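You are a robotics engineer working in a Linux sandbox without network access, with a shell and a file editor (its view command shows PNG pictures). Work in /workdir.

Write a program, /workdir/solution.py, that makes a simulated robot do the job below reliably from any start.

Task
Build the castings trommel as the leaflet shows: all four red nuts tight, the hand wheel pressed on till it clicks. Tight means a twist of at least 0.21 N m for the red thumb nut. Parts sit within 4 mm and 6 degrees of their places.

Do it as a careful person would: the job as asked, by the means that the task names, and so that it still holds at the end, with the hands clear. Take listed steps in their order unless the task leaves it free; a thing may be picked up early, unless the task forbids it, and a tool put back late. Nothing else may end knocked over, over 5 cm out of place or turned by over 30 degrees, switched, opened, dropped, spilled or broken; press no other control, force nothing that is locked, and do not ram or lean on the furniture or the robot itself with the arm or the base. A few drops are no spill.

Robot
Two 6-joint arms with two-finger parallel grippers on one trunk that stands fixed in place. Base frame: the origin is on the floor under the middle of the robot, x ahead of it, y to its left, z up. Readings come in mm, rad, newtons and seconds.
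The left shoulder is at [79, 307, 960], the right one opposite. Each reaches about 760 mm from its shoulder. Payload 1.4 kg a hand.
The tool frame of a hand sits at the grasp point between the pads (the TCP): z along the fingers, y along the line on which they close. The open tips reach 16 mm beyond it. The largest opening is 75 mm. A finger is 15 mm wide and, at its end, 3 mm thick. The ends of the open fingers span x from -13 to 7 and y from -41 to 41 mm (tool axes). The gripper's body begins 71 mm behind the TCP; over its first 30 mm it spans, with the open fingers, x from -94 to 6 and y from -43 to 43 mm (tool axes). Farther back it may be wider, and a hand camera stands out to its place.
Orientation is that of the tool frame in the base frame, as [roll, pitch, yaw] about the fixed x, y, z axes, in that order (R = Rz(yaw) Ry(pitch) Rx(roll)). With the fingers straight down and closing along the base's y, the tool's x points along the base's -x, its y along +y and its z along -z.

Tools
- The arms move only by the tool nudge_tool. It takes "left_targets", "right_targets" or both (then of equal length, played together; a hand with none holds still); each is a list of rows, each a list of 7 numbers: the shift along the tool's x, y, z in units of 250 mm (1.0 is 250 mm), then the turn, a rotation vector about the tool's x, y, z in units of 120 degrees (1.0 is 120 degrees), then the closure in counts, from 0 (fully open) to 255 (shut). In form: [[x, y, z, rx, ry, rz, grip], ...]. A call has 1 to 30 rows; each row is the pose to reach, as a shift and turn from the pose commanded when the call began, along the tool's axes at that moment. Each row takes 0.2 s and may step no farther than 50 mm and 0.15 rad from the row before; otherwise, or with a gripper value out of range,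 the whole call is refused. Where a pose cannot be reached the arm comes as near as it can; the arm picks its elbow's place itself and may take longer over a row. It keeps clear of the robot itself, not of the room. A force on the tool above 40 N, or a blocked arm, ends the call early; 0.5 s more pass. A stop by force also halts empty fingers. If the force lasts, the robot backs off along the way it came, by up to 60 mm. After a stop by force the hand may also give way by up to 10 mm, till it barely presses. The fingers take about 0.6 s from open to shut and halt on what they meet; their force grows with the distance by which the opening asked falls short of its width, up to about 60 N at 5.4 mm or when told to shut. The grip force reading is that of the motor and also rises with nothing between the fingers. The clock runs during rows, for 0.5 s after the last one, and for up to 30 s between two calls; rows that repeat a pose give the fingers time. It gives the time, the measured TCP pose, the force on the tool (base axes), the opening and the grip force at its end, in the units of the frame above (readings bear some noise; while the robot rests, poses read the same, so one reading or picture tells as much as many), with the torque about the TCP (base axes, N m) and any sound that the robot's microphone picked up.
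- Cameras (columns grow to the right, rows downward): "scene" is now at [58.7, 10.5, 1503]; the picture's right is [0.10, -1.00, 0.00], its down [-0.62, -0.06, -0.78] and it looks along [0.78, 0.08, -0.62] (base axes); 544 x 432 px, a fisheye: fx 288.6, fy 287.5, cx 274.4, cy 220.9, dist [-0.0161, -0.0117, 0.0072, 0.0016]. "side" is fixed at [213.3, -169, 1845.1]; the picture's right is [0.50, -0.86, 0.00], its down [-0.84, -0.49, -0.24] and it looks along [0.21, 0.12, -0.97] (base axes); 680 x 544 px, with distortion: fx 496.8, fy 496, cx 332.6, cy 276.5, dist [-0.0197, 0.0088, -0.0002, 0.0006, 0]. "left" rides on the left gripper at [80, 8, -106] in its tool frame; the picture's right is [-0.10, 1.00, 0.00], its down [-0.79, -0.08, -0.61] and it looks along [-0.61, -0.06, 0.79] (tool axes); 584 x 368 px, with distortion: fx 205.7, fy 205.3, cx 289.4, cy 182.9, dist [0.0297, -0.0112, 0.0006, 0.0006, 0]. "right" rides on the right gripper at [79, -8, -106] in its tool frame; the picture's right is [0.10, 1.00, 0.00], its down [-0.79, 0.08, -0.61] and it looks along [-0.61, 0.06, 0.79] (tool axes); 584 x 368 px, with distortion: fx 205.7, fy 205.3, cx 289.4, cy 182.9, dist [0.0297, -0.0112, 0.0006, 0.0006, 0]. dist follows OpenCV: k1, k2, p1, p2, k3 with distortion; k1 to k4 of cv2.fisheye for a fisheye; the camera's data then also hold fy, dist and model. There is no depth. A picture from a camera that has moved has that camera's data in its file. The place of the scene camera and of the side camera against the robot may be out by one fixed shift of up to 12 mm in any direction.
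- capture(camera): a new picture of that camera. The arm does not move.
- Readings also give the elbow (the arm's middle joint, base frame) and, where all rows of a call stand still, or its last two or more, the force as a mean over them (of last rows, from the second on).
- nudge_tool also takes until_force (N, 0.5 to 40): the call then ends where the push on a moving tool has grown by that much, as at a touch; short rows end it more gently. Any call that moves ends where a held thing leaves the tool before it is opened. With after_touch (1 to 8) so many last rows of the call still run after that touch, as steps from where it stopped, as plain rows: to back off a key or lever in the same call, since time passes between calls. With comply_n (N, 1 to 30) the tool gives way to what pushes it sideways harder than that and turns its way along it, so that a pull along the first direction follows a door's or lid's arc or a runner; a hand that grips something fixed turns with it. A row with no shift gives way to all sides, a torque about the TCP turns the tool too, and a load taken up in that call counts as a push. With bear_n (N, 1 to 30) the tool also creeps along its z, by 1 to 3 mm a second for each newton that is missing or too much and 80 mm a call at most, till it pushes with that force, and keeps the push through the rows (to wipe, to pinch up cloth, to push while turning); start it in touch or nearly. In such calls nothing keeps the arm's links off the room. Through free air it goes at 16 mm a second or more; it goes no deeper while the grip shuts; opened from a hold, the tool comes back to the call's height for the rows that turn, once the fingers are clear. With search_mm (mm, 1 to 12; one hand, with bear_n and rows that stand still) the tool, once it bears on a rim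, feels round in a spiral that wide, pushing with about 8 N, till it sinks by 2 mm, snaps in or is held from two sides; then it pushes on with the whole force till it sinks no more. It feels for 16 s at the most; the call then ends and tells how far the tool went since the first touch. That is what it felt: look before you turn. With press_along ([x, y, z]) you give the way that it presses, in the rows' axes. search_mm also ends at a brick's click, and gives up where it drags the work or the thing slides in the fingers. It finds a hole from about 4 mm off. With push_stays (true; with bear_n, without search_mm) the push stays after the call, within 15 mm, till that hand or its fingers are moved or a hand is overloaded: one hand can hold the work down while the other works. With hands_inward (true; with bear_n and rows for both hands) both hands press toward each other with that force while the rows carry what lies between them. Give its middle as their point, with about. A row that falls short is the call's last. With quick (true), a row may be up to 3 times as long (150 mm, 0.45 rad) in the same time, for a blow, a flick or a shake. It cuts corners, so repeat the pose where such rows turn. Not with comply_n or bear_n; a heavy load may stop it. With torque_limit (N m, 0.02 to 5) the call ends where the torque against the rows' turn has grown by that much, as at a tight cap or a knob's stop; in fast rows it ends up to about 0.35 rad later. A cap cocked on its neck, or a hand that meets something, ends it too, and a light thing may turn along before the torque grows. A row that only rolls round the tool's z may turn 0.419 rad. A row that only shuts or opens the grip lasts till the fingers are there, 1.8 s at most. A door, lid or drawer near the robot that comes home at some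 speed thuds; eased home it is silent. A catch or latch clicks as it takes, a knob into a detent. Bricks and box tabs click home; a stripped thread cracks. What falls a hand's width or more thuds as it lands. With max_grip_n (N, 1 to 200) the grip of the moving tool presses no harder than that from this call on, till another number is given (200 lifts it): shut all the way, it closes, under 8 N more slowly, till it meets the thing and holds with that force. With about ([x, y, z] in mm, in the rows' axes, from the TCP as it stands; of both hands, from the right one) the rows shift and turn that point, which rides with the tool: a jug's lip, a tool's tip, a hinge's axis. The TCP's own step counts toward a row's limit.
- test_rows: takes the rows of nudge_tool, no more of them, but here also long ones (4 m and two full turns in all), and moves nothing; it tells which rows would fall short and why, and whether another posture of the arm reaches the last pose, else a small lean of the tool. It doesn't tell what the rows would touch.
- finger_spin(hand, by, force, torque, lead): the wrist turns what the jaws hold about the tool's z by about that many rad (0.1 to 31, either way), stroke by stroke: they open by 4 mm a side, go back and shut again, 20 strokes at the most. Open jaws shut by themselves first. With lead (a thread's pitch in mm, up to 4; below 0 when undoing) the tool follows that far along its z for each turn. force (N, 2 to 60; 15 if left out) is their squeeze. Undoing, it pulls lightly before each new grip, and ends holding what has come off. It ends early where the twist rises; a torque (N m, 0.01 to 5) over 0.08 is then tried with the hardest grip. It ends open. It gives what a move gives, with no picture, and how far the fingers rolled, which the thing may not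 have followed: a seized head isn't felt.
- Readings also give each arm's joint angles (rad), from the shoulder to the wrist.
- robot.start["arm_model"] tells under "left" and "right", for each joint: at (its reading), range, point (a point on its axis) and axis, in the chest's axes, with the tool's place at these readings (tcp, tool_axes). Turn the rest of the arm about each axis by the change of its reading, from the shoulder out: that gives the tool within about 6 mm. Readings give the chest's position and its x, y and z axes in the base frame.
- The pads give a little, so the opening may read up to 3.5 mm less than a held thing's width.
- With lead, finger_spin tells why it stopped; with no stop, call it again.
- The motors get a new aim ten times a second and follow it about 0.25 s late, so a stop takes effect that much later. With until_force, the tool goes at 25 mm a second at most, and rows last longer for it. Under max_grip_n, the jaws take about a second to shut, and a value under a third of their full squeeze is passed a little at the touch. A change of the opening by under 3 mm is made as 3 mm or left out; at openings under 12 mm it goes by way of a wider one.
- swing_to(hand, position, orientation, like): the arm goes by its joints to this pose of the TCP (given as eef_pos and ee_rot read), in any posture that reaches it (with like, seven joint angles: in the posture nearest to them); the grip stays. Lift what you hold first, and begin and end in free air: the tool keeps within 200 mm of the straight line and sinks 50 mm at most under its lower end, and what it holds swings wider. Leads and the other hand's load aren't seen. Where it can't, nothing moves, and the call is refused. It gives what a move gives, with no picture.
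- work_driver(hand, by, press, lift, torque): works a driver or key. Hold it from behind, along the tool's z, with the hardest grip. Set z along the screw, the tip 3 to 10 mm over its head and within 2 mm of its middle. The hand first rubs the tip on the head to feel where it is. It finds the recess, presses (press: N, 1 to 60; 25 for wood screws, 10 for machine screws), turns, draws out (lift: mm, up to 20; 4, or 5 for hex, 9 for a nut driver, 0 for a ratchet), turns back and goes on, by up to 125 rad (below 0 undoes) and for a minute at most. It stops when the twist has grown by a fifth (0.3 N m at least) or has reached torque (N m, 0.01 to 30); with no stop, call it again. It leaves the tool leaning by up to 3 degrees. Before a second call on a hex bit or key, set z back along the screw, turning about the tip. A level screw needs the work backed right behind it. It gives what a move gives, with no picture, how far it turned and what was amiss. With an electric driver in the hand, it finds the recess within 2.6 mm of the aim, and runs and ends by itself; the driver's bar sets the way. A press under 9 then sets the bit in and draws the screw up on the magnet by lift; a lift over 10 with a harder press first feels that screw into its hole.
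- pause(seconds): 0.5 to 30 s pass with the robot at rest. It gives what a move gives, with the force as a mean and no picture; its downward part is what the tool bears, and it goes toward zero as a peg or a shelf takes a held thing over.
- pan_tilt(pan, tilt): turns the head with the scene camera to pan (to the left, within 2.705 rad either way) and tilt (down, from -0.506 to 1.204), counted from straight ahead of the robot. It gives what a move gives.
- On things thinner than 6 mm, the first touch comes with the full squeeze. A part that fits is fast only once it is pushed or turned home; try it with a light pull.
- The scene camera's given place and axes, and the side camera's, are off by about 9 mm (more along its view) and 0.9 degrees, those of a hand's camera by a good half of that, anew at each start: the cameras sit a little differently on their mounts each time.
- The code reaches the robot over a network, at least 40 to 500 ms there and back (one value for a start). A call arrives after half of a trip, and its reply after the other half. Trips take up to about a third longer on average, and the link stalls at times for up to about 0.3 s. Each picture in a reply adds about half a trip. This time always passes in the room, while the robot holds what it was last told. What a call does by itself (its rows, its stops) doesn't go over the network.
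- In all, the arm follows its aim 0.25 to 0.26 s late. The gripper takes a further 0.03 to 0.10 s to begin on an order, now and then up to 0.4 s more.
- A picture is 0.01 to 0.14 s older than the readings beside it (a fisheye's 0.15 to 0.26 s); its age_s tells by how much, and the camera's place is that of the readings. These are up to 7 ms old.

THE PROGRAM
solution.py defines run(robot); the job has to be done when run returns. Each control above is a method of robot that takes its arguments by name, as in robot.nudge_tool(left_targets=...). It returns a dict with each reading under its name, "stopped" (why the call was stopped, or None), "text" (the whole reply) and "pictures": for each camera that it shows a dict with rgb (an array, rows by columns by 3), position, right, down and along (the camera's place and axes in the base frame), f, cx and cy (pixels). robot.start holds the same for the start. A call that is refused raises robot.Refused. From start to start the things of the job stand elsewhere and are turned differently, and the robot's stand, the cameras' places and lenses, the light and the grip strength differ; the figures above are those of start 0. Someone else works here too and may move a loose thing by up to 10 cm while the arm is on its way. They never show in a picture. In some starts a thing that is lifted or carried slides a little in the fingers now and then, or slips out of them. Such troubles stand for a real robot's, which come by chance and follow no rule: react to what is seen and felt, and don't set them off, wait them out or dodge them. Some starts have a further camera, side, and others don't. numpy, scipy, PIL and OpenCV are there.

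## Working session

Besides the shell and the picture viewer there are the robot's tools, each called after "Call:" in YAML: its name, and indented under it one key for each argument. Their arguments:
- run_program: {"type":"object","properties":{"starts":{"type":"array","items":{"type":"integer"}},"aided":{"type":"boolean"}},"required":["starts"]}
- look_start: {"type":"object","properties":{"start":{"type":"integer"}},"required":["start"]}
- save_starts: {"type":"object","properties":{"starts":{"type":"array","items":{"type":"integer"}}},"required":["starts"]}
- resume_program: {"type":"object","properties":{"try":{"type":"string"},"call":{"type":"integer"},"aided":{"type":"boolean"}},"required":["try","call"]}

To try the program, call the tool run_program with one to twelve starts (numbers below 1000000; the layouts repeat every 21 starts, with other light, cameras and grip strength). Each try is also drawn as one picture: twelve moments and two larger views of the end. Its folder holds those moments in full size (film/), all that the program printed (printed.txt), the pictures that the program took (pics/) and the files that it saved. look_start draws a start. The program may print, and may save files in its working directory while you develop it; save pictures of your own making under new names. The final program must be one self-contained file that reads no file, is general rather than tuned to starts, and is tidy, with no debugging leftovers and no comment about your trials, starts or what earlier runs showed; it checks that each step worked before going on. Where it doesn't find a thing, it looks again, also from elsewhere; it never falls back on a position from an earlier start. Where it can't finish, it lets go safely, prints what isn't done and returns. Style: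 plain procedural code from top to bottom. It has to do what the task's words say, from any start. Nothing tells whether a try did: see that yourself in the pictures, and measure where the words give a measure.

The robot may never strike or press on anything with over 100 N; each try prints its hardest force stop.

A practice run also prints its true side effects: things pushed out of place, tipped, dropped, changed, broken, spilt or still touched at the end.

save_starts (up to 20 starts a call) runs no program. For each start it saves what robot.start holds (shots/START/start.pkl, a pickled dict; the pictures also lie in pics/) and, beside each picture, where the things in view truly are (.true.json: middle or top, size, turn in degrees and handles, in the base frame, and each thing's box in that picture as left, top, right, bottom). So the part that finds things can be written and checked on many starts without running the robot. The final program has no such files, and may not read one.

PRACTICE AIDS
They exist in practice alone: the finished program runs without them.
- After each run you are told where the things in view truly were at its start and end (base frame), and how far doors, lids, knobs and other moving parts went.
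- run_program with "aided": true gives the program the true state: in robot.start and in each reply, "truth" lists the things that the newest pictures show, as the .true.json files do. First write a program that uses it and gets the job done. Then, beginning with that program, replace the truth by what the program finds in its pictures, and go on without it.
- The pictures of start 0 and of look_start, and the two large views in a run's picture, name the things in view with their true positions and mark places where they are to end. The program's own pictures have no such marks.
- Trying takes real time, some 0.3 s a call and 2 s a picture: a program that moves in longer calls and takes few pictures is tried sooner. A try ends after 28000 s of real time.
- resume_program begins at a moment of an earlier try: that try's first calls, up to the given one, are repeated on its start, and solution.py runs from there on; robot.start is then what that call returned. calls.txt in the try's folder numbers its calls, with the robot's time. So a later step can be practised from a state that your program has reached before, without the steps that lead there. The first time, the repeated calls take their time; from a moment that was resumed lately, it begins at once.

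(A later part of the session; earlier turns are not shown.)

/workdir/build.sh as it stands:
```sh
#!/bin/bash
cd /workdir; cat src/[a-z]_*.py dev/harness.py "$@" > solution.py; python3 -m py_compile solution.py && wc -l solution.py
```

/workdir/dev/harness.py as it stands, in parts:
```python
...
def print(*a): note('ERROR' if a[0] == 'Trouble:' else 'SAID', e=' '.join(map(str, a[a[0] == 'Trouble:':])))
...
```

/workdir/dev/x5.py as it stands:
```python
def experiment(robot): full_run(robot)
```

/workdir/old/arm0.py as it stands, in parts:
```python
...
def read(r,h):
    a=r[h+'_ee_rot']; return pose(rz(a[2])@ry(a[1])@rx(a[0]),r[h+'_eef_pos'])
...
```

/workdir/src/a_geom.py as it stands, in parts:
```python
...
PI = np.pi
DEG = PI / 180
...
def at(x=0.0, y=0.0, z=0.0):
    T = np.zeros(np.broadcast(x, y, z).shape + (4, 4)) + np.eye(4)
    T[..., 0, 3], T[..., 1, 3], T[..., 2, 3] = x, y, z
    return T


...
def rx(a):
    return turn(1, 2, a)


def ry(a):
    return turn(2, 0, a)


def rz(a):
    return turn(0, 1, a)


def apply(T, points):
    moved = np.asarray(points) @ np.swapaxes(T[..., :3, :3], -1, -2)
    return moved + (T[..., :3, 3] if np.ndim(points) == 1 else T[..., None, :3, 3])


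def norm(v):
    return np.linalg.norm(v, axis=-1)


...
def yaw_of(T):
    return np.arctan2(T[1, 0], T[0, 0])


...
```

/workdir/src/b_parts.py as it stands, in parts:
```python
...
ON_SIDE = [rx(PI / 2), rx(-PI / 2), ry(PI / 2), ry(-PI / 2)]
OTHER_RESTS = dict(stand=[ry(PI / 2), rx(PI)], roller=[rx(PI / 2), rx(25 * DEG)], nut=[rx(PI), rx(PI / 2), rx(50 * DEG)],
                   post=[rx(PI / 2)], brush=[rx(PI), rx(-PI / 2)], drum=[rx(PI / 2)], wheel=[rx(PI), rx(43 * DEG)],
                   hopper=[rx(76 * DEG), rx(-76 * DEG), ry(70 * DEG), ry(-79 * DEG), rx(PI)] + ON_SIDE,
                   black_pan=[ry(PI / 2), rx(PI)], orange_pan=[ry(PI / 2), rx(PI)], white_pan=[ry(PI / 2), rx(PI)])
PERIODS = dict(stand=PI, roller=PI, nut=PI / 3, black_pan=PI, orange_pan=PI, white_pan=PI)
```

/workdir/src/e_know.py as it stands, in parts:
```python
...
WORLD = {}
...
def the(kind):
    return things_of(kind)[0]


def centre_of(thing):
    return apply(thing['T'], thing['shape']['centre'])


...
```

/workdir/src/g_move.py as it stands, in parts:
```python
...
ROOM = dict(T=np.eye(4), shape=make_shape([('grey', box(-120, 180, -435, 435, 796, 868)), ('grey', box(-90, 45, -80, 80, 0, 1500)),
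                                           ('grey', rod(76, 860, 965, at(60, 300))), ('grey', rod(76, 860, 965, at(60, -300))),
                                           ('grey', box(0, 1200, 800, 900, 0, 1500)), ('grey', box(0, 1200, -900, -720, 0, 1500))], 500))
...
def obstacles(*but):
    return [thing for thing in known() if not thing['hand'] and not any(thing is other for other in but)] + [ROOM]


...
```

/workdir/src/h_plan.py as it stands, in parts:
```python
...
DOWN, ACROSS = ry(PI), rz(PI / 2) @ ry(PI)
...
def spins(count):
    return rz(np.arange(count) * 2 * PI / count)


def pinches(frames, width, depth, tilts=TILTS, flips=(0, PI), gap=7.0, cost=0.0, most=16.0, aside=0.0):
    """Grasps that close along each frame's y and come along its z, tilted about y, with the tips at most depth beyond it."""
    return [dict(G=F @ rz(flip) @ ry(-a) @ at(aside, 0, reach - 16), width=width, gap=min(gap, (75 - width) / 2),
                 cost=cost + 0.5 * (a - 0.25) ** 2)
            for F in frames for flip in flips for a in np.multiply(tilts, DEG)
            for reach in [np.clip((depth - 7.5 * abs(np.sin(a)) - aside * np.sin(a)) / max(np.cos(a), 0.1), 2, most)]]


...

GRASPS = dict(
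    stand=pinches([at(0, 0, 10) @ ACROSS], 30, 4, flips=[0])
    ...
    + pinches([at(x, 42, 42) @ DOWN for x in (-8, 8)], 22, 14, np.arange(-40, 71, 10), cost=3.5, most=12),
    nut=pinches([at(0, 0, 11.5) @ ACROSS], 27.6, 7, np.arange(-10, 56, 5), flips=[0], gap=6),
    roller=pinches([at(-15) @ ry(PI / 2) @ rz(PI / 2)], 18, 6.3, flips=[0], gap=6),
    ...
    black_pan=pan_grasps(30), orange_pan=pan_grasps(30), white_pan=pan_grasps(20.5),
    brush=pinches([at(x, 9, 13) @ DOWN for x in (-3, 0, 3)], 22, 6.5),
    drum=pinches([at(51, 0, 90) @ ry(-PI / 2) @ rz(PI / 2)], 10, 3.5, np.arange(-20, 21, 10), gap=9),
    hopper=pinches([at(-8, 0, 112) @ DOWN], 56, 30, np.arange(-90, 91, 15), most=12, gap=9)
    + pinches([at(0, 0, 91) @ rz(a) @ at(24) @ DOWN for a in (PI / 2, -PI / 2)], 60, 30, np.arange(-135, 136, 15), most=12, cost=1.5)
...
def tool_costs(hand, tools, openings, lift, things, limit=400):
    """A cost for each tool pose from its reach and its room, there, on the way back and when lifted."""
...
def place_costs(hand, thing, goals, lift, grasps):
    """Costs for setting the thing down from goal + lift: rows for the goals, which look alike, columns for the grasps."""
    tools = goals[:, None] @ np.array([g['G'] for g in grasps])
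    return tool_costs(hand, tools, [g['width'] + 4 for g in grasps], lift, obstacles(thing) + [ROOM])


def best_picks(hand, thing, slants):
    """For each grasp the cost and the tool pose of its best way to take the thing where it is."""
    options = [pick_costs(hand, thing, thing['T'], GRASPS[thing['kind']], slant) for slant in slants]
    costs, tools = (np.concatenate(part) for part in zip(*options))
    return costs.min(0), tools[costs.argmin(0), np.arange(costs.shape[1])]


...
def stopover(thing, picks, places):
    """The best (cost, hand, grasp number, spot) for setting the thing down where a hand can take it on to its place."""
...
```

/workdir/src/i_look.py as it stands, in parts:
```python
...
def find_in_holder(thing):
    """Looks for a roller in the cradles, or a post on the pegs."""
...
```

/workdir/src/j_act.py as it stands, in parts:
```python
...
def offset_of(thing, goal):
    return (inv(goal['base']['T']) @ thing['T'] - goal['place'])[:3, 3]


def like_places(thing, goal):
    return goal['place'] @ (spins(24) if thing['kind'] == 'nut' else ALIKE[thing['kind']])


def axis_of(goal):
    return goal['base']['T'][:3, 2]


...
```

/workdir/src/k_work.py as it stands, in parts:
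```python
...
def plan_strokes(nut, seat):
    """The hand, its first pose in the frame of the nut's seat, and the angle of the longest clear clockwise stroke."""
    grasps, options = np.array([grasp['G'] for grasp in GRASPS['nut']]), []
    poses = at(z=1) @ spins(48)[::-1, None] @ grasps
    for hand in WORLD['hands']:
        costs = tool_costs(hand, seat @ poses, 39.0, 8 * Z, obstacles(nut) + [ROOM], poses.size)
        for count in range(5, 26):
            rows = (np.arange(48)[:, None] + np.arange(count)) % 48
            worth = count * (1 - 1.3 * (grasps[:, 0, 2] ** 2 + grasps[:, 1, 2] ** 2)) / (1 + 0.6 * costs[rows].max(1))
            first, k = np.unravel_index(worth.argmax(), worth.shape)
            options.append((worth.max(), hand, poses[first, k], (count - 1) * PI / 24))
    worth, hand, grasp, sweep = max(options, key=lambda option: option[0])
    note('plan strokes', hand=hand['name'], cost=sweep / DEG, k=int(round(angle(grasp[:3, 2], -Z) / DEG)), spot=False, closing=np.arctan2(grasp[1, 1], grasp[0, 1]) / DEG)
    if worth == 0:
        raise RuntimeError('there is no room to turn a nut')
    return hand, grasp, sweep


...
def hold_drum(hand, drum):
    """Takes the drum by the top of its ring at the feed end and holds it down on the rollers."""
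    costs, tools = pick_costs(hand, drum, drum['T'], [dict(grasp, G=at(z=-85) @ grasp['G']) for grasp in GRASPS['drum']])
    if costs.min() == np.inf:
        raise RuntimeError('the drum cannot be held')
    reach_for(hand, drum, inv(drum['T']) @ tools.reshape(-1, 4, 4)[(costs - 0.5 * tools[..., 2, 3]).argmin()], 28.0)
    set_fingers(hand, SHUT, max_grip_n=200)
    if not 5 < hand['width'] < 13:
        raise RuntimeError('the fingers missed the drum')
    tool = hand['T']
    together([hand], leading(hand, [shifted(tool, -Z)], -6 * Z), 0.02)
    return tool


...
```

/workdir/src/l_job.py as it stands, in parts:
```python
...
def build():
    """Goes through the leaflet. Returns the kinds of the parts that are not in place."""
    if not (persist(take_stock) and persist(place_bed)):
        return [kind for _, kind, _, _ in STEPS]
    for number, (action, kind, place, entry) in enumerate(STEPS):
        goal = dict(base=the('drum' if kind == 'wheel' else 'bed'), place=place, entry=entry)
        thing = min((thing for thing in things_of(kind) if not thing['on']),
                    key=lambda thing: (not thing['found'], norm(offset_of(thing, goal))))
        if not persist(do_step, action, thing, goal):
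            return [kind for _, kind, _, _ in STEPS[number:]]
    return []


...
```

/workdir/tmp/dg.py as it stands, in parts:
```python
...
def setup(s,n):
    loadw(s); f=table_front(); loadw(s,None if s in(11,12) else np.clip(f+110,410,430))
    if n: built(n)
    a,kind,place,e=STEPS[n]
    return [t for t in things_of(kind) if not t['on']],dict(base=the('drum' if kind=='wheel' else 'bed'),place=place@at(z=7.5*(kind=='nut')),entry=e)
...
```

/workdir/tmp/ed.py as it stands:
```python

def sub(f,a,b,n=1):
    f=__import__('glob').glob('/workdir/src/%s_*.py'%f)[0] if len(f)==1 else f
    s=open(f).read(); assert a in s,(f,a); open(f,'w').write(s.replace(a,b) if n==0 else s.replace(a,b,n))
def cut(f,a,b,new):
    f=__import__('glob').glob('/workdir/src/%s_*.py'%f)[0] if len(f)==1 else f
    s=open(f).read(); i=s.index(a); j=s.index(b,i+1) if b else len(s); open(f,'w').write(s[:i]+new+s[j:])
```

```bash
cd /workdir && sed -n '/^def examine/,/^def fit_at/p' src/f_find.py; grep -n "^def \|OTHER_RESTS" src/f_find.py; cat tmp/w.py tmp/fake.py
```

```text
def examine(shape, T, C, views):
    """Refines a pose in the three views that show it best. Returns the pose, its covariance and how well it fits."""
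    def worth(view):
        uv = pixels(view, apply(T, shape['points'][::7]))
        return (sample(view['free'], uv[None])[0] * in_picture(view, uv)).mean() * view['focal'][0] / norm(view['T'][:3, 3] - T[:3, 3])
    scores = []
    for view in sorted(views, key=worth)[:-4:-1]:
        thing = dict(shape=shape, T=T)
        fit = match(view, [thing], known() + [thing], centre_of(thing), C + spread(1, 1, 1, 0.5, 0.5, 0.5), count=2, most=200)
        gain = C @ inv(np.eye(6) + fit['info'] @ (C + spread(1, 1, 1, 1, 1, 1)))
        T, C = twist(gain @ fit['pull'], fit['centre']) @ T, C - gain @ fit['info'] @ C
        scores.append((fit['score'], worth(view) + 1e-6))
    return T, (C + C.T) / 2, np.average([s for s, _ in scores], weights=[w for _, w in scores])


def level_out(thing):
    """A thing that stands about upright on one level stands exactly so."""
    T, points = thing['T'], thing['shape']['points']
    foot = apply(T, points[points[:, 2] < 0.1])
    heights = ground_under(np.concatenate([foot + 4 * way for way in (X, -X, Y, -Y)]))
    if np.ptp(heights) == 0 and T[2, 2] > np.cos(6 * DEG + 2 / thing['shape']['radius']) and abs(T[2, 3] - heights[0]) < 4:
        info = np.diag([0.3, 0.3 * DEG, 0.3 * DEG] ** np.full(3, -2.0))
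        learn(sway(thing, T[:3, 3])[2:5], info, info @ np.r_[heights[0] - T[2, 3], np.cross(T[:3, 2], Z)[:2]], np.zeros((3, 3)))


def overlaps(thing, T):
    others = [other for other in obstacles(thing)[:-1] if other['shape']['radius'] < 150]
    return thing['shape']['radius'] < 150 and (gaps(apply(T, skin_of(thing)), 0.0, others) < -0.5).mean() > 0.08


def find(thing, all_clues, near, within, least=0.16):
    """Searches the views for the thing, upright first and then lying. Tells whether it was found."""
    kind, shape, views = thing['kind'], thing['shape'], [clue['view'] for clue in all_clues]
    thing['found'], best = False, (least, None, None)
    thing['results'] = []
    C = spread(2.5, 2.5, 2, 4, 4, 4) if shape['radius'] < 150 else spread(4, 4, 0.1, 0.05, 0.05, 2)
    for rest in [np.eye(4)] + OTHER_RESTS.get(kind, []) + [np.eye(4)]:
        found = candidates(kind, rest, all_clues, near, within)
        for score, T in found:
            if score > 0.65 * found[0][0] and score > 2.5 * best[0] ** 2 and best[0] < 0.3 and not overlaps(thing, T):
                T, left, fit = examine(shape, T, C, views)
                best = max(best, (np.sqrt(score) * fit, T, left), key=lambda r: r[0])
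                thing['results'].append((np.sqrt(score) * fit, score, fit))
        if best[0] > 0.21:
            break
    for view in views:
        view['slopes'] = {}
    if best[1] is not None:
        suppose(thing, best[1], best[2] + C / 4, GROUND)
        if kind not in LANDMARKS + ('leaflet', 'roller'):
            level_out(thing)
        for clue in all_clues:
            blot(clue['view'], clue['free'], [thing] * (kind not in LANDMARKS))
    return thing['found']


def find_table(view):
    """The table's front edge is the strongest step from dark to bright along the rows ahead of the robot."""
    spots = np.mgrid[140:400:2, -400:500:20, TABLE:TABLE + 1][..., 0].transpose(1, 2, 0)
    rows = tones(sample(view['rgb'], pixels(view, spots)))[..., 0]
    suppose(the('table'), at(spots[2 + np.median(rows[4:] - rows[:-4], 1).argmax(), 0, 0], 0, TABLE), spread(25, 0.1, 0.1, 0.01, 0.01, 3), GROUND)


def fit_at(thing, T):
10:def table_front():
14:def ground_under(points):
23:def hue_of(chroma):
32:def blot(view, mask, things):
40:def keep_view(view):
58:def clues(view):
81:def likeness(clue, paint):
91:def pattern(shape, rest):
111:def rested(tries, foot):
128:def rate(poses, form, maps, level, edges, spots):
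149:def candidates(kind, rest, all_clues, near, within, count=4):
171:def examine(shape, T, C, views):
186:def level_out(thing):
196:def overlaps(thing, T):
201:def find(thing, all_clues, near, within, least=0.16):
207:    for rest in [np.eye(4)] + OTHER_RESTS.get(kind, []) + [np.eye(4)]:
227:def find_table(view):
234:def fit_at(thing, T):
242:def tell_ends_apart():
251:def find_boards(all_clues):
exec(open('/workdir/load.py').read())
np.set_printoptions(precision=2,suppress=True,linewidth=200)
def loadw(s,bx=None):
    reset(); WORLD.update(pickle.load(open('/workdir/tmp/d%d.pkl'%s if isinstance(s,int) else s,'rb')))
    for t in WORLD['things']: t['shape']=SHAPES[t['kind']]
    for b in WORLD['blocks']:
        if 'hand' in b: b.setdefault('on',b['hand'])
    if isinstance(s,int):
        for h in WORLD['hands']: h['q']=PARKED*[h['side'],1,1,1,1,1]; h['aim']=plain_pose(h,h['q'])
    if bx: b=the('bed'); b['local']=at(bx,(the('left_board')['T'][1,3]+the('right_board')['T'][1,3])/2,b['T'][2,3])@rz(-PI/2)
    refresh()
def built(n):
    for a,kind,place,e in STEPS[:n]:
        t=[t for t in things_of(kind) if not t['on']][0]; t.update(on=the('drum' if kind=='wheel' else 'bed'),local=place,found=True); refresh()
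    return t
# smoke test of solution.py (dev build) with a kinematic fake robot: python3 tmp/fake.py START...
import sys,os,pickle,time
for S in map(int,sys.argv[1:]):
    d='/tmp/fk_start%d'%S; os.makedirs(d,exist_ok=True); os.chdir(d); G={'__name__':'sol'}
    exec(compile(open('/workdir/solution.py').read(),'solution.py','exec'),G)
    exec('''
class Robot:
    Refused=ValueError; t=0
    def __init__(s):
        s.h=[dict(shoulder=np.array([60,300*k,960.]),q=PARKED*[k,1,1,1,1,1],w=75.,side=k,name=n) for k,n in((1,'left'),(-1,'right'))]; s.start=s.reply()
    def reply(s,text=''):
        r=dict(t=s.t,stopped=None,text=text)
        for h in s.h:
            T=plain_pose(h,h['q']); q=h['q']; k=-h['side']; n=h['name']
            r.update({n+'_eef_pos':T[:3,3],n+'_ee_rot':Rotation.from_matrix(T[:3,:3]).as_euler('xyz'),n+'_width':h['w'],n+'_ft_torque':[0,0,1.0],n+'_force':[0,0,0],n+'_joint angles':[k*q[0],q[1],0,q[2],q[3],k*q[4]+PI/2,k*q[5]]})
        return r
    def nudge_tool(s,**k):
        DEV['strokes']=DEV.get('strokes',0)+1 if k.get('quick') else 0 if 'max_grip_n' in k else DEV.get('strokes',0)
        for h in s.h:
            rows=k.get(h['name']+'_targets')
            if rows:
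                rows=np.array(rows); assert 1<=len(rows)<=30 and np.isfinite(rows).all(); P=np.array([np.eye(4)]+[pose(rotv(r[3:6]*120*DEG),r[:3]*250) for r in rows]); D=inv(P[:-1])@P[1:]; f=3 if k.get('quick') else 1
                assert norm(D[:,:3,3]).max()<50*f and Rotation.from_matrix(D[:,:3,:3]).magnitude().max()<.15*f
                h['q']=plain_joints(h,plain_pose(h,h['q'])@P[-1]); o=(255-rows[-1,6])/3.4; h['w']=o if o>0.1 else h['w'] if h.get('shut') else WORLD.pop('due',9.); h['shut']=o<=0.1; n=len(rows)
        s.t+=n*.2+.9; return s.reply('heard: click' if len([a for a in k if 'targets' in a])>1 else '')
    def pause(s,**k): return s.reply()
    pan_tilt=pause
    def capture(s,camera):
        s.t+=.6; return dict(s.reply(),pictures={camera:dict(rgb=np.zeros((368,584,3),np.uint8),right=X,down=Y,along=Z,position=0*X,f=205.,cx=290.,cy=183.)})
def match(view,group,scene,centre,C,count=3,most=400):
    np.linalg.cholesky(C+1e-12*np.eye(6)); return dict(d=np.zeros(6),centre=centre,info=inv(spread(1,1,1,1,1,1)),pull=np.zeros(6),score=.6,count=50)
def take_stock():
    if WORLD.get('stocked'): return [park(h) for h in WORLD['hands']]
    r=WORLD['robot']; WORLD.update(pickle.load(open('/workdir/tmp/d%d.pkl'%(START%21),'rb')),robot=r,stocked=True); WORLD['head']=[b for b in WORLD['blocks'] if b.get('name')=='scene'][0]
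    for t in WORLD['things']: t['shape']=SHAPES[t['kind']]
    for b in WORLD['blocks']:
        if 'hand' in b: b.setdefault('on',b['hand'])
    note_readings(r.reply())
    for h in WORLD['hands']: h.update(aim=plain_pose(h,h['q']),looks=0)
def find(t,*a,**k): t['found']=t['T'][2,3]>0; return t['found']
def fresh_clues(): return []
def keep_view(v): WORLD['views'].append(v)
def rub(hand,tool,axis,*a,_r=rub,**k): _r(hand,tool,axis,*a,**k); glide(hand,shifted(tool,-5*axis))
def pick_up(t,p,_p=pick_up): WORLD['due']=p['width']; _p(t,p)
BACKLASH=BACKLASH*1e-3; STIFFNESS=STIFFNESS*30
def checkpoint(tag): pass
def _flush(): pass
t0=time.time(); R=Robot(); run(R)
L=open('log.txt').read()
import re
out=['%s %s%.1f#%s%s'%(m[0][:3],m[1][0],float(m[2]),m[3],'*'*(m[4]=='True')) if m[0] else 'ERR(%s)'%m[5] if m[5] else 'D(%s)'%m[6].replace('gap=','').replace('tilts=','') for m in re.findall(r'plan (\\w+) hand=(\\w+) cost=(\\S+) k=(\\d+) spot=(\\w+)|ERROR e=(.*)|drag option cost=(.*)',L)]
__import__('builtins').print(START,'cpu %.0f sim %.0f'%(time.time()-t0,R.t),' '.join(out),L[L.index('CRASH'):][-700:] if 'CRASH' in L else '',flush=True)
''',G)
```

```bash
cd /workdir && export OMP_NUM_THREADS=1 OPENBLAS_NUM_THREADS=1 && mkdir -p old/c8 && cp src/*.py old/c8/ && cat > tmp/e1.py <<'EOF'
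exec(open('/workdir/tmp/ed.py').read())
sub('f',"best = max(best, (np.sqrt(score) * fit, T, left), key=lambda r: r[0])","best = max(best, (np.sqrt(score) * fit * min(1, 0.95 + 0.15 * rest[2, 2]), T, left), key=lambda r: r[0])")
sub('h',"GRASPS = dict(","""NUT_GRASPS = pinches([at(0, 0, 11.5) @ ACROSS], 27.6, 7, np.arange(-10, 56, 5), flips=[0], gap=6)
RING_GRASPS = pinches([at(51, 0, 90) @ ry(-PI / 2) @ rz(PI / 2)], 10, 3.5, np.arange(-20, 21, 10), gap=9)
GRASPS = dict(""")
sub('h',"    nut=pinches([at(0, 0, 11.5) @ ACROSS], 27.6, 7, np.arange(-10, 56, 5), flips=[0], gap=6),","    nut=NUT_GRASPS + pinches([at(0, 0, 11.5) @ DOWN], 29.5, 9.5, np.arange(30, 131, 10), flips=[0], gap=6, cost=3, most=7),")
sub('h',"22, 6.5),\n","22, 6.5)\n    + pinches([at(x, -9, 8) @ ACROSS for x in (-42.3, 42.3)], 63.4, 5.5, cost=1.5),\n")
sub('h',"    drum=pinches([at(51, 0, 90) @ ry(-PI / 2) @ rz(PI / 2)], 10, 3.5, np.arange(-20, 21, 10), gap=9),","    drum=RING_GRASPS + pinches([at(0, 0, 188) @ DOWN], 24, 6, flips=[0], gap=9),")
sub('h',"""    return tool_costs(hand, tools, [g['width'] + 4 for g in grasps], lift, obstacles(thing) + [ROOM])""",
"""    overhang = norm((tools[..., :3, 3] - apply(goals, thing['shape']['centre'])[:, None])[..., :2])
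    return tool_costs(hand, tools, [g['width'] + 4 for g in grasps], lift, obstacles(thing) + [ROOM]) + np.where(overhang > 85, np.inf, 0)""")
sub('k',"for grasp in GRASPS['nut']]","for grasp in NUT_GRASPS]")
sub('k',"for grasp in GRASPS['drum']]","for grasp in RING_GRASPS]")
sub('l',"key=lambda thing: (not thing['found'], norm(offset_of(thing, goal))))","key=lambda thing: (not thing['found'], kind == 'nut' and thing['T'][2, 2] < 0.9, norm(offset_of(thing, goal))))")
sub('/workdir/tmp/fake.py',"def fresh_clues","def find_in_holder(t): return False\ndef fresh_clues")
EOF
python3 tmp/e1.py && grep -n "^def apply" -A8 src/a_geom.py && cat tmp/par2.sh tmp/par.sh && time sh tmp/par2.sh tmp/ts.py 4 20 6 18 10 15 2>&1 | cut -c1-300; cat tmp/ts.py
```

```text
60:def apply(T, points):
61-    moved = np.asarray(points) @ np.swapaxes(T[..., :3, :3], -1, -2)
62-    return moved + (T[..., :3, 3] if np.ndim(points) == 1 else T[..., None, :3, 3])
63-
64-
65-def norm(v):
66-    return np.linalg.norm(v, axis=-1)
67-
68-
# par2.sh script args... : splits the args over two processes
export OMP_NUM_THREADS=1 OPENBLAS_NUM_THREADS=1; s=$1; shift
[ $# = 0 ] && set -- $(seq 0 20) 013:7 013:8 013:10 013:15 013:18 013:19 013:33 013:54 013:75 013:117 013:180 013:201 010:37 010:58 010:96 010:138 010:159 012:243
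n=$(( ($#+1)/2 )); a=$(echo "$@" | cut -d' ' -f1-$n); b=$(echo "$@" | cut -s -d' ' -f$((n+1))-)
(python3 $s $a > tmp/o1.txt 2>&1 & python3 $s $b > tmp/o2.txt 2>&1; wait); cat tmp/o1.txt tmp/o2.txt
export OMP_NUM_THREADS=1 OPENBLAS_NUM_THREADS=1; (python3 $1 0 1 2 3 4 5 6 7 8 9 10 > tmp/o1.txt 2>&1 &  python3 $1 11 12 13 14 15 16 17 18 19 20 > tmp/o2.txt 2>&1; wait); cat tmp/o1.txt tmp/o2.txt
4 [57 46] 55 45 bed 8 2 1d 22s
20 [54 42] 54 45 bed 21 20 -0d 25s
6 [55 46] 48 47 bed -0 6 -0d | stand s21 e1 22s
18 [56 44] 53 43 bed 33 1 -1d | drum s28 e10 | hoppe s18 e8 | stand s21 e7 34s
10 [57 47] 48 46 bed -13 -5 -0d | brush s21 e1 | nut s20 e0 | white s22 e3 25s
15 [55 46] 46 47 bed -13 9 0d 21s
exec(open('/workdir/tmp/rp.py').read())
import time
N=[]
def note(tag,**k): N.append(' '.join(str(np.rint(v).astype(int)) for v in k.values()))
for run in sys.argv[1:]:
    R=Replay(run); WORLD.clear(); wake_up(R); t0=time.time(); N.clear()
    try: take_stock()
    except Exception as e: print(run,repr(e),N); continue
    print(run,*N,errors(R),'%.0fs'%(time.time()-t0),flush=True)
    if ':' not in run: WORLD['views']=[]; pickle.dump({k:v for k,v in WORLD.items() if k!='robot'},open('tmp/d%s.pkl'%run,'wb'))
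real	1m21.507s
user	2m23.366s
sys	0m0.925s
```

```bash
cd /workdir && ./build.sh dev/x5.py && cat > tmp/fk.sh <<'EOF'
sh tmp/par2.sh tmp/fake.py "$@" | sed 's/#[0-9]*//g; s/ \([lr]\)\([0-9]\)/\1\2/g; s/[a-z]*[lr][01]\.[0-9] //g; s/D([^)]*) //g; s/str[lr][0-9.]* //g' | cut -c1-260
EOF
time sh tmp/fk.sh $(seq 0 20)
```

```text
2203 solution.py
0 cpu 15 sim 656 rol linf ERR(no grasp takes the roller to its place) rol linf ERR(no grasp takes the roller to its place) rol linf ERR(no grasp takes the roller to its place) rol linf ERR(no grasp takes the roller to its place) rol linf ERR(no grasp takes the
1 cpu 24 sim 1443 brur4.7 hopl5.5* 
2 cpu 21 sim 1364 brur2.7 drul3.6 
3 cpu 23 sim 1396 brur3.0 drul5.0* 
4 cpu 21 sim 1392 stal3.5 roll3.0 brur2.7 
5 cpu 24 sim 1409 stal3.0 brur5.0* 
6 cpu 26 sim 1475 brur3.0 hopl7.8* 
7 cpu 30 sim 1511 stal6.0* roll3.0 roll2.6 drul5.0* 
8 cpu 29 sim 1478 brur2.7 drul2.4 
9 cpu 27 sim 1440 
10 cpu 24 sim 1069 stal12.7* bru linf ERR(no grasp takes the brush to its place) bru linf ERR(no grasp takes the brush to its place) bru linf ERR(no grasp takes the brush to its place) bru linf ERR(no grasp takes the brush to its place) bru linf ERR(no grasp t
11 cpu 22 sim 1376 stal3.0 stal3.5 brur5.0* drul3.5 
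12 cpu 21 sim 1340 stal3.5 brur2.0 
13 cpu 32 sim 1436 brur2.8 drul4.8* 
14 cpu 15 sim 937 stal3.8 bru linf ERR(no grasp takes the brush to its place) bru linf ERR(no grasp takes the brush to its place) bru linf ERR(no grasp takes the brush to its place) bru linf ERR(no grasp takes the brush to its place) bru linf ERR(no grasp take
15 cpu 29 sim 1204 brur2.7 nut linf ERR(no grasp takes the nut to its place) nut linf ERR(no grasp takes the nut to its place) nut linf ERR(no grasp takes the nut to its place) nut linf ERR(no grasp takes the nut to its place) nut linf ERR(no grasp takes the n
16 cpu 27 sim 1403 stal3.6 drul2.4 
17 cpu 24 sim 1402 stal3.5 
18 cpu 19 sim 1015 bru linf ERR(no grasp takes the brush to its place) bru linf ERR(no grasp takes the brush to its place) bru linf ERR(no grasp takes the brush to its place) bru linf ERR(no grasp takes the brush to its place) bru linf ERR(no grasp takes the b
19 cpu 35 sim 1418 stal3.5 stal3.0 drul4.9* 
20 cpu 14 sim 825 whi linf ERR(no grasp takes the white_pan to its place) whi linf ERR(no grasp takes the white_pan to its place) whi linf ERR(no grasp takes the white_pan to its place) whi linf ERR(no grasp takes the white_pan to its place) whi linf ERR(no gr
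real	4m29.679s
user	8m19.373s
sys	0m4.620s
```

```bash
cd /workdir && export OMP_NUM_THREADS=1 OPENBLAS_NUM_THREADS=1 && python3 tmp/dg.py 0:4 10:13 14:13 18:13 1:13 15:14 20:10 10:0 && cat > tmp/t1.py <<'EOF'
__name__='x'; exec(open('tmp/dg.py').read())
for s in (0,10,14,18,20):
    setup(s,0)
    print(s,' '.join('%s%s%+.0f'%(t['kind'][:3],centre_of(t)[:2],yaw_of(t['T'])/DEG) for t in WORLD['things'] if t['kind'] not in('table','nut','post') and (centre_of(t)[1]>0)==(s==0)))
print(the('white_pan')['results'])
EOF
python3 tmp/t1.py | sed 's/np.float64//g; s/\(\.[0-9][0-9]\)[0-9]*/\1/g'
```

```text
0 roller [507. 190. 769.] dist 461 relyaw -81 lean 88 pick 0.1 place 0.0 0.0 room 0.82 left_board 4.7 tilt 40 True
0 roller [573. 188. 769.] dist 525 relyaw -75 lean 89 pick 0.1 place 0.0 0.0 room 0.82 left_board 5.1 tilt 30 True
0 roller [509. 252. 769.] dist 451 relyaw -82 lean 89 pick 0.1 place 0.0 0.0 room 0.85 left_board 5.1 tilt 40 True
0 roller [576. 250. 769.] dist 518 relyaw -82 lean 89 pick 0.1 place 0.0 0.0 room 0.79 left_board 4.9 tilt 40 True
10 brush [ 638. -250.  757.] dist 580 relyaw -95 lean 0 pick inf place 0.0 0.0 room 0.64 brush 0.2 tilt 40 True
14 brush [ 646. -288.  757.] dist 586 relyaw -93 lean 0 pick inf place 0.0 0.0 room 0.67 brush 0.2 tilt 40 True
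18 brush [ 685. -164.  757.] dist 640 relyaw -103 lean 0 pick 2.7 place 0.0 0.0 room 0.62 brush 0.9 tilt 50 True
1 brush [ 637. -292.  757.] dist 577 relyaw 98 lean 0 pick 2.8 place 0.0 0.0 room 0.69 brush -2.7 tilt 20 True
15 nut [ 575. -259.  757.] dist 516 relyaw 11 lean 0 pick 0.4 place 0.0 0.0 room 0.78 nut 2.6 tilt 10 True
15 nut [ 312. -231.  755.] dist 262 relyaw -107 lean 90 pick inf place 0.0 0.0 room 0.19 room -11.6 tilt 89 True
20 white_pan [ 610. -357.  765.] dist 553 relyaw -12 lean 174 pick inf place 0.0 0.0 room -0.40  True
10 stand [394. 244. 775.] dist 339 relyaw 30 lean 0 pick 0.0 place 0.0 0.0 room 0.84 stand 7.0 tilt 10 True
10 stand [400. 487. 755.] dist 388 relyaw 157 lean 90 pick 4.0 place 0.0 0.0 room 0.41 stand 7.0 tilt 20 True
0 lea[797.  84.]-10 lef[499. 304.]-92 dru[539. 304.]-92 rol[507. 190.]-95 rol[573. 188.]-88 rol[509. 252.]-88 rol[576. 250.]-87 hop[442. 437.]-143 sta[394. 273.]-103 sta[396. 189.]-92
10 rig[ 494. -270.]-90 ora[ 389. -288.]+90 bla[ 388. -394.]+74 whe[ 568. -266.]-29 bru[ 638. -250.]-90 whi[ 636. -423.]+146
14 rig[ 501. -305.]-91 ora[ 395. -321.]-91 bla[ 394. -410.]+89 whe[ 521. -297.]-72 bru[ 646. -288.]-92 whi[ 545. -442.]+103
18 rig[ 540. -183.]-91 ora[ 434. -199.]-91 bla[ 434. -288.]+89 whe[ 593. -168.]+109 bru[ 685. -164.]-91 whi[ 601. -311.]+108
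20 rig[ 530. -226.]-90 ora[ 425. -244.]+90 bla[ 427. -333.]+90 whe[ 569. -236.]-79 bru[ 696. -217.]+157 whi[ 610. -357.]-18
[((0.17), (0.23), (0.35)), ((0.11), (0.17), (0.26)), ((0.10), (0.16), (0.26)), ((0.16), (0.16), (0.41)), ((0.10), (0.16), (0.25)), ((0.11), (0.15), (0.28)), ((0.25), (0.23), (0.52)), ((0.10), (0.17), (0.23)), ((0.13), (0.17), (0.31)), ((0.17), (0.23), (0.35)), ((0.12), (0.19), (0.28)), ((0.10), (0.15), (0.27))]
```

```bash
cd /workdir && export OMP_NUM_THREADS=1 OPENBLAS_NUM_THREADS=1 && cat > tmp/e1.py <<'EOF'
exec(open('/workdir/tmp/ed.py').read())
sub('f'," * fit * min(1, 0.95 + 0.15 * rest[2, 2]), T"," * fit, T")
sub('h',"pinches([at(0, 0, 11.5) @ DOWN], 29.5, 9.5, np.arange(30, 131, 10), flips=[0], gap=6, cost=3, most=7)","pinches(at(0, 0, 11) @ spins(24)[:4] @ DOWN, 29, 9.5, np.arange(45, 136, 15), flips=[0], cost=3, most=7)")
sub('h',"[at(x, -9, 8) @ ACROSS for x in (-42.3, 42.3)]","[at(x, y, 8) @ ACROSS for x in (-42.3, 42.3) for y in (-10, -13)]")
sub('b',"stand=[ry(PI / 2), rx(PI)]","stand=[ry(PI / 2)]")
sub('b',"nut=[rx(PI), rx(PI / 2), rx(50 * DEG)]","nut=[ry(PI / 2), ry(50 * DEG), rx(PI)]")
sub('b',"_pan=[ry(PI / 2), rx(PI)]","_pan=[ry(PI / 2)]",0)
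EOF
python3 tmp/e1.py && sh tmp/par2.sh tmp/ts.py 20 15 && ./build.sh dev/x5.py && sh tmp/fk.sh 10 14 15 18 20 0; grep -B12 -m1 ERROR /tmp/fk_start0/log.txt | cut -c1-200
```

```text
20 [54 42] 54 44 bed 21 20 -0d | white s17 e4 22s
15 [55 46] 45 48 bed -13 9 0d 20s
2203 solution.py
10 cpu 29 sim 1487 stal12.7* 
14 cpu 21 sim 1382 stal3.8 
15 cpu 31 sim 1457 brur2.0 nutl8.5 drul3.2 
18 cpu 22 sim 1371 brur2.0 hop linf ERR(no grasp takes the hopper to its place) hop linf ERR(no grasp takes the hopper to its place) hop linf ERR(no grasp takes the hopper to its place) hop linf ERR(no grasp takes the hopper to its place) hop linf ERR(no grasp
20 cpu 15 sim 830 whi linf ERR(no grasp takes the white_pan to its place) whi linf ERR(no grasp takes the white_pan to its place) whi linf ERR(no grasp takes the white_pan to its place) whi linf ERR(no grasp takes the white_pan to its place) whi linf ERR(no gr
0 cpu 14 sim 656 rol linf ERR(no grasp takes the roller to its place) rol linf ERR(no grasp takes the roller to its place) rol linf ERR(no grasp takes the roller to its place) rol linf ERR(no grasp takes the roller to its place) rol linf ERR(no grasp takes the
 229   556 at grasp miss=[-0. -0. -0.]
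 230   557 shut width=18 due=18
 233   565 watch s=[60.  48.8 53.  48.8] moved=[-0.  0. -0. -0.  0.  0.] slid=False
 235   568 watch s=[60.  48.8 53.  48.8] moved=[ 0. -0. -0. -0. -0.  0.] slid=False
 235   568 hover off=[ 0. -0.  6.] attempt=0
 236   571 peck off=[-0.2 -0.2 -1.9]
 238   579 rub off=[-0.  -0.  -6.9]
 239   581 down off=[-0.2 -0.2 -0.3]
 242   585 misfit roller found=True shift=[-0.2 -0.2 -0.3] turn=0.04
 243   586 tall kind=drum hidden=True score=0.60
 243   586 tall kind=hopper hidden=True score=0.60
 243   586 plan roller hand=left cost=inf k=0 spot=False
 243   586 ERROR e=no grasp takes the roller to its place
```

```bash
cd /workdir && export OMP_NUM_THREADS=1 OPENBLAS_NUM_THREADS=1 && python3 tmp/dg.py 0:7 18:17 20:10; grep "plan \|ERROR" /tmp/fk_start0/log.txt | head -12 | cut -c1-100;  grep "plan " /tmp/fk_start18/log.txt | head -3 | cut -c1-100; cat src/g_move.py
```

```text
0 roller [576. 250. 769.] dist 518 relyaw -82 lean 89 pick 0.1 place 0.0 0.0 room 0.79 left_board 4.9 tilt 40 True
18 hopper [788. 490. 764.] dist 752 relyaw -89 lean 76 pick 8.5 place 0.0 inf room 0.39 left_board 0.9 tilt 47 True
20 white_pan [ 611. -357.  767.] dist 554 relyaw 6 lean 87 pick inf place 0.0 0.0 room -1.83  True
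  39    69 plan stand hand=left cost=0.56 k=5 spot=False
  57   107 plan stand hand=left cost=1.49 k=6 spot=False
  75   147 plan nut hand=right cost=0.46 k=8 spot=False
  93   190 plan strokes hand=left cost=60.00 k=20 spot=False closing=-150.00
 141   327 plan nut hand=right cost=0.41 k=6 spot=False
 159   369 plan strokes hand=right cost=60.00 k=20 spot=False closing=-150.00
 206   500 plan roller hand=left cost=0.32 k=9 spot=False
 225   543 plan roller hand=left cost=0.32 k=7 spot=False
 243   586 plan roller hand=left cost=inf k=0 spot=False
 243   586 ERROR e=no grasp takes the roller to its place
 251   600 plan roller hand=left cost=inf k=0 spot=False
 251   600 ERROR e=no grasp takes the roller to its place
  60   108 plan stand hand=left cost=0.55 k=5 spot=False
  78   145 plan stand hand=left cost=0.55 k=5 spot=False
  96   187 plan nut hand=left cost=0.41 k=7 spot=False


# ---------------------------------------------------------------- keeping clear

FINGER_BALLS = np.array([(x, r, z, r) for z, x0, r, n in ((14.5, -8, 1.5, 3), (9, -12, 1.8, 4), (3, -16, 2.2, 4), (-4, -21, 2.6, 4),
                                                         (-12, -28, 3.3, 5), (-21, -37, 4.7, 5), (-32, -50, 7, 5), (-44, -70, 10, 5))
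                         for x in np.linspace(x0 + r, 7.5 - r, n)] + [(x, 12, -60, 14) for x in np.linspace(-86, -4, 5)])
HAND_BALLS = np.array([(x, y, -80, 19) for x in np.linspace(-84, -9, 4) for y in (-28, 0, 28)]
                      + [(-44, 0, -120, 35), (-44, 0, -165, 35), (15, 0, -117, 14), (38, 0, -117, 14), (60, 0, -117, 15), (87, 0, -116, 23)])
LINK_BALLS = [(4, (-65, 0, 0), 40), (3, (-45, 0, 35), 40), (3, (0, 0, 0), 48), (2, (-60, 0, 180), 38), (2, (-60, 0, 110), 38),
              (2, (-20, 0, 20), 65), (1, (0, 0, 170), 42), (1, (0, 0, 90), 42), (1, (0, 0, 0), 62)]
RADII = np.r_[FINGER_BALLS[:, 3], FINGER_BALLS[:, 3], HAND_BALLS[:, 3], [r for _, _, r in LINK_BALLS]]
ROOM = dict(T=np.eye(4), shape=make_shape([('grey', box(-120, 180, -435, 435, 796, 868)), ('grey', box(-90, 45, -80, 80, 0, 1500)),
                                           ('grey', rod(76, 860, 965, at(60, 300))), ('grey', rod(76, 860, 965, at(60, -300))),
                                           ('grey', box(0, 1200, 800, 900, 0, 1500)), ('grey', box(0, 1200, -900, -720, 0, 1500))], 500))


def gaps(points, radii, things, far=40.0):
    """For each ball its distance from the nearest of the things, up to far."""
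    flat, r = points.reshape(-1, 3).astype(np.float32), np.broadcast_to(radii, points.shape[:-1]).ravel()
    gap, low, high = np.full(len(flat), far), flat.min(0, initial=1e4), flat.max(0, initial=-1e4)
    for thing in things:
        shape, centre = thing['shape'], centre_of(thing)
        if norm(np.clip(centre, low, high) - centre) < shape['radius'] + far + 65:
            local = apply(inv(thing['T']).astype(np.float32), flat)
            x, y, z = (np.abs(local - np.float32(shape['centre'])) - np.float32(shape['half'])).T
            near = np.flatnonzero(np.maximum(np.maximum(x, y), z) - r < gap)
            for k in np.array_split(near, len(near) // 4000 + 1)[:len(near)]:
                d = np.maximum.reduceat(local[k] @ np.float32(shape['planes'][:, :3].T) - np.float32(shape['walls']), shape['first'], 1)
                gap[k] = np.minimum(gap[k], np.maximum(d[:, 0::2], -d[:, 1::2]).min(1) - r[k])
    return gap.reshape(points.shape[:-1])


def balls_of(hand, q, opening):
    """The centres of balls that fill the fingers, the hand and the arm, for each row of joint angles."""
    base, tool = frame_errors(hand)
    frames = links(hand, q + joint_errors(q) @ hand['errors'][6:16])
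    T, finger = base @ frames[-1] @ tool, FINGER_BALLS[:, :3] + np.multiply.outer(opening, Y)[..., None, :] / 2
    arm = np.stack([apply(base @ frames[k], p) for k, p, _ in LINK_BALLS], 1)
    return np.concatenate([apply(T, finger), apply(T, finger * [1, -1, 1]), apply(T, HAND_BALLS[:, :3]), arm], 1)


def obstacles(*but):
    return [thing for thing in known() if not thing['hand'] and not any(thing is other for other in but)] + [ROOM]


def skin_of(thing):
    points = thing['shape']['points']
    return points[::len(points) // 150 + 1]


def clearance(hand, q, opening, things, carried=None, alone=False):
    """For each row of joint angles, how far the arm and what it carries stay from things, itself and the other arm."""
    balls = balls_of(hand, q, opening)
    gap, big = gaps(balls[:, :-3], RADII[:-3], things).min(1), np.r_[1, 41, np.flatnonzero(RADII > 9)]
    pairs = [(big[:-9], balls[:, -3:], RADII[-3:])]
    if not alone:
        other = other_hand(hand)
        pairs.append((big, balls_of(other, other['q'][None], other['width'])[:, big], RADII[big]))
    for mine, theirs, radii in pairs:
        gap = np.minimum(gap, (norm(balls[:, mine, None] - theirs[:, None]) - RADII[mine, None] - radii).min((1, 2)))
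    if carried:
        skin = apply(true_pose(hand, q) @ carried['local'], skin_of(carried))
        gap = np.minimum(gap, gaps(skin, 0.0, things).min(1))
        gap = np.minimum(gap, (norm(skin[:, ::5, None] - balls[:, None, -6:]) - RADII[-6:]).min((1, 2)))
    return gap


def other_hand(hand):
    return WORLD['hands'][hand is WORLD['hands'][0]]


def joint_room(q):
    """How far the joints are from their limits, and the elbow from being straight."""
    return np.minimum(np.minimum(q - LOWEST, HIGHEST - q).min(-1), 0.5 * (q[..., 2] - ELBOW_BEND - 0.25))


# ---------------------------------------------------------------- moving

SHUT = 0.0
PARKED = np.array([0.35, -0.3, 1.5, 1.2, 0, 0])
BACKLASH = np.array([5, 9, 9, 8, 5, 5]) / 1000
STIFFNESS = np.array([80, 80, 80, 10, 10, 10]) * 1000.0
LEAST = LOWEST + [0, 0, 0.3, 0, 0, 0]


def call(name, **arguments):
    reply = getattr(WORLD['robot'], name)(**arguments)
    if 't' in reply:
        note_readings(reply)
    WORLD['clicks'] += any(line.startswith('heard') and ('click' in line or 'snap' in line) for line in reply['text'].split('\n'))
    return reply


def play(moves, **options):
    """Plays (hand, poses, openings) together, one row for each pose. Tells whether all the rows ran."""
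    count = max(len(poses) for _, poses, _ in moves)
    for first in range(0, count, 30):
        targets = {}
        for hand, poses, openings in moves:
            k = np.arange(first, min(first + 30, count)).clip(0, len(poses) - 1)
            steps, openings = inv(hand['aim']) @ np.asarray(poses)[k], np.broadcast_to(openings, len(poses))[k]
            turns = Rotation.from_matrix(steps[:, :3, :3]).as_rotvec() / (120 * DEG)
            targets[hand['name'] + '_targets'] = np.c_[steps[:, :3, 3] / 250, turns, np.clip(255 - 3.4 * openings, 0, 255)].tolist()
            hand.update(aim=poses[k[-1]], opening=openings[-1])
        reply = call('nudge_tool', **targets, **options)
        if reply['stopped'] or 'out of reach' in reply['text']:
            for hand, _, _ in moves:
                hand['aim'] = plain_pose(hand, hand['q'])
            return False
    return True


def rows_to(start, poses, stride=45.0):
    """The poses, with more put between them where they lie over a stride apart."""
    rows = []
    for A, B in zip([start] + list(poses), poses):
        d = twist_of(B @ inv(A), A[:3, 3])
        count = int(max(norm(d[:3]) / stride, norm(d[3:]) / 0.14)) + 1
        rows += [between(A, B, (k + 1) / count) for k in range(count)]
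    return rows


def follow(hand, q, opening=None, stride=45.0):
    rows = rows_to(hand['aim'], plain_pose(hand, np.clip(q, LEAST, HIGHEST)), stride)
    done, thing = play([(hand, rows, hand['opening'] if opening is None else opening)]), hand['holds']
    if thing and not done:
        set_fingers(hand, SHUT)
    if thing and hand['width'] < min(0.5 * hand['grip'], 4):
        suppose(thing, thing['T'], spread(20, 20, 20, 20, 20, 20), GROUND)
        thing['found'], hand['holds'] = False, None
        raise RuntimeError('the ' + thing['kind'] + ' slipped out of the fingers')
    return done


def together(hands, goals, stride=0.03):
    """Takes the aims of the arms evenly to these joint angles."""
    ends = np.array([(plain_joints(hand, hand['aim']), np.clip(q, LEAST, HIGHEST)) for hand, q in zip(hands, goals)])
    count = int(np.abs(np.diff(ends, axis=1)).max() / stride) + 2
    return play([(hand, rows_to(hand['aim'], plain_pose(hand, np.linspace(*pair, count + 1)[1:])), hand['opening'])
                 for hand, pair in zip(hands, ends)])


def ease(hands):
    """Lets the arms stop pressing."""
    for _ in range(3):
        if max(np.abs((plain_joints(hand, hand['aim']) - hand['q']) / BACKLASH).max() for hand in hands) > 3:
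            together(hands, [hand['q'] for hand in hands], 0.05)


def set_fingers(hand, opening, **options):
    play([(hand, [hand['aim']] * 2, opening)], **options)


def spaced(hand, corners, stride, eased=False):
    """Joint angles along a broken line, about a stride apart for the hand."""
    dense = np.concatenate([np.linspace(a, b, 12) for a, b in zip(corners, corners[1:])])
    poses = plain_pose(hand, dense)
    turns = norm(np.diff(poses[:, :3, :3], axis=0).reshape(-1, 9)) / 2 ** 0.5
    way = np.r_[0, np.cumsum(np.maximum(norm(np.diff(poses[:, :3, 3], axis=0)), 320 * turns) + 1e-6)]
    steps = np.ones(int(way[-1] / stride) + 1)
    marks = np.cumsum(np.r_[0.35, 0.7, steps[2:], 0.65, 0.3, 0.1] if eased else np.r_[0, steps])
    return np.stack([np.interp(marks / marks[-1] * way[-1], way, column) for column in dense.T], 1)


def route(hand, goal, opening):
    """A clear broken line of joint angles to the goal: straight, or lifted and drawn in at either end."""
    lift, draw, things = np.array([0, -1, 0, 1, 0, 0]), np.array([0, -0.5, 1, -0.5, 0, 0]), obstacles()
    ends = np.array([hand['q'], goal])
    heights = true_pose(hand, ends)[:, 2, 3]
    detours = [np.zeros((2, 6))] + [np.outer(np.maximum(top - heights, 25) / 430, lift) + back * draw
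                                    for back in (0, 0.5) for top in (0, 860, 920, 980, 1050, 1130)]
    detours += [np.outer(RANDOM.uniform(0, 0.8, 2), lift) + np.outer(RANDOM.uniform(-0.3, 1, 2), draw) + RANDOM.normal(size=(2, 6)) * 0.15
                for _ in range(40)]
    best = (-np.inf, None)
    for detour in detours:
        corners = np.r_[ends[:1], np.clip(ends + detour, LOWEST + [0.02, 0.02, 0.5, 0.02, 0.02, 0.02], HIGHEST - 0.02), ends[1:]]
        q = spaced(hand, corners, 16)
        gap, count = clearance(hand, q, opening, things, hand['holds']), np.arange(len(q))
        due = np.minimum(np.minimum(gap[0] + 3 * count, gap[-1] + 3 * count[::-1]) - 1, 24)
        if gap.min() > min(gap[0], gap[-1], 8) - 2:
            best = max(best, ((gap - due).min(), corners), key=lambda option: option[0])
        if best[0] > -1:
            break
    if best[1] is None:
        raise RuntimeError('no clear way for the ' + hand['name'] + ' arm')
    return best[1]


def travel(hand, goal, opening=None):
    """Takes the arm to these joint angles along a clear way."""
    opening = hand['opening'] if opening is None else opening
    for _ in range(3):
        corners = route(hand, goal, max(opening, hand['width'] * bool(hand['holds'])))
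        if follow(hand, np.r_[spaced(hand, corners, 42, eased=True), [goal]], opening):
            return
    raise RuntimeError('the ' + hand['name'] + ' arm was stopped on its way')


def park(hand):
    goal = PARKED * [hand['side'], 1, 1, 1, 1, 1]
    if np.abs(hand['q'] - goal).max() > 0.1:
        travel(hand, goal)


def shifted(T, by):
    return at(*np.moveaxis(by, -1, 0)) @ T


def approach(hand, T, back, stride=9.0, free=True, force=None):
    """Brings the tool in a straight line from T + back to T, each joint coming from one side so that its lag is known."""
    count = int(norm(back) / stride) + 2
    left = np.r_[1, np.linspace(1, 0, count + 1)[:-1], 0.5 / count, 0.15 / count, 0]
    q = joints_for(hand, shifted(T, np.outer(left, back)))
    lag = BACKLASH * np.sign(q[-1] - q[-4] + 1e-9)
    q += np.outer(np.minimum(np.arange(len(q)).clip(1) * 1.1 - 2.6, 1), lag)
    if force is not None:
        q = np.r_[q, q[-1] + np.outer([0.3, 0.7, 1], force @ jacobian(hand, q[-1])[:3] / STIFFNESS)]
    done = follow(hand, q, stride=20)
    if done and free and force is None:
        hand['aim'] = plain_pose(hand, hand['q'] + lag)
    return done


def leading(hand, poses, force=np.zeros(3)):
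    """Joint angles to command, so that the tool goes through the poses against the joints' friction and presses with the force."""
    q = joints_for(hand, np.array(poses))
    lag = np.clip(8 * np.diff(q, axis=0, prepend=[hand['q']]), -BACKLASH, BACKLASH)
    return q + lag + np.array([force @ jacobian(hand, row)[:3] for row in q]) / STIFFNESS


def glide(hand, T, stride=10.0, force=np.zeros(3)):
    """Moves the tool in a straight line from where it is to T."""
    return follow(hand, leading(hand, rows_to(hand['T'], [between(hand['T'], T, 0.06), T], stride), force))
```

```bash
cd /workdir && export OMP_NUM_THREADS=1 OPENBLAS_NUM_THREADS=1 && cat > tmp/e1.py <<'EOF'
exec(open('/workdir/tmp/ed.py').read())
sub('f',"                best = max(best, (np.sqrt(score) * fit, T","                handicap = 0.04 * (best[1] is not None and best[1][2, 2] > 0.9 > rest[2, 2])\n                best = max(best, (np.sqrt(score) * fit - handicap, T")
EOF
python3 tmp/e1.py && sh tmp/par2.sh tmp/ts.py 20 10 && cat > tmp/t1.py <<'EOF'
__name__='x'; exec(open('tmp/dg.py').read())
np.set_printoptions(precision=1)
def note(tag,**k): print(tag,k)
ts,goal=setup(18,17); t=ts[0]; G=GRASPS['hopper']; hands=WORLD['hands']
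goals=goal['base']['T']@at(z=1)@like_places(t,goal); lift=axis_of(goal)*(goal['entry']+22)
places=np.array([place_costs(h,t,goals,lift,G).min(0) for h in hands])
for sl in ([0],[0,.2,-.2,.4,-.4]):
    picks=np.array([best_picks(h,t,sl)[0] for h in hands]); print(np.flatnonzero(picks[0]<np.inf),picks[0][picks[0]<np.inf])
k=np.argsort(places[0])[:40]; print(k,places[0][k],len(G))
for i in range(3): r=stopover(t,picks,places); print(r[0],r[2],r[3] if r[3] is None else r[3][:3,3])
print(t['T'].round(2))
EOF
python3 tmp/t1.py
```

```text
20 [54 42] 54 44 bed 21 20 -0d | white s17 e2 22s
10 [58 45] 48 52 bed -14 -5 -0d | nut s22 e0 | white s22 e3 | stand s17 e5 26s
[278] [8.5]
[278] [8.5]
[172 173 174 157   7   8  17  16  18  19  20   9  15 280 281 282 283 284 285 286 287 272 273 274 275 276 277 278 279 264 265 266 267 268 269 270 271 256 257 258] [0.  0.  0.  0.  0.  0.  0.  0.  0.  0.  0.  0.  1.1 inf inf inf inf inf inf inf inf inf inf inf inf inf inf inf inf inf inf inf inf inf inf inf inf inf inf inf] 294
inf None None
inf None None
inf None None
[[  0.3   0.2   0.9 727.1]
 [ -1.    0.    0.3 472.8]
 [  0.   -1.    0.2 748.6]
 [  0.    0.    0.    1. ]]
```

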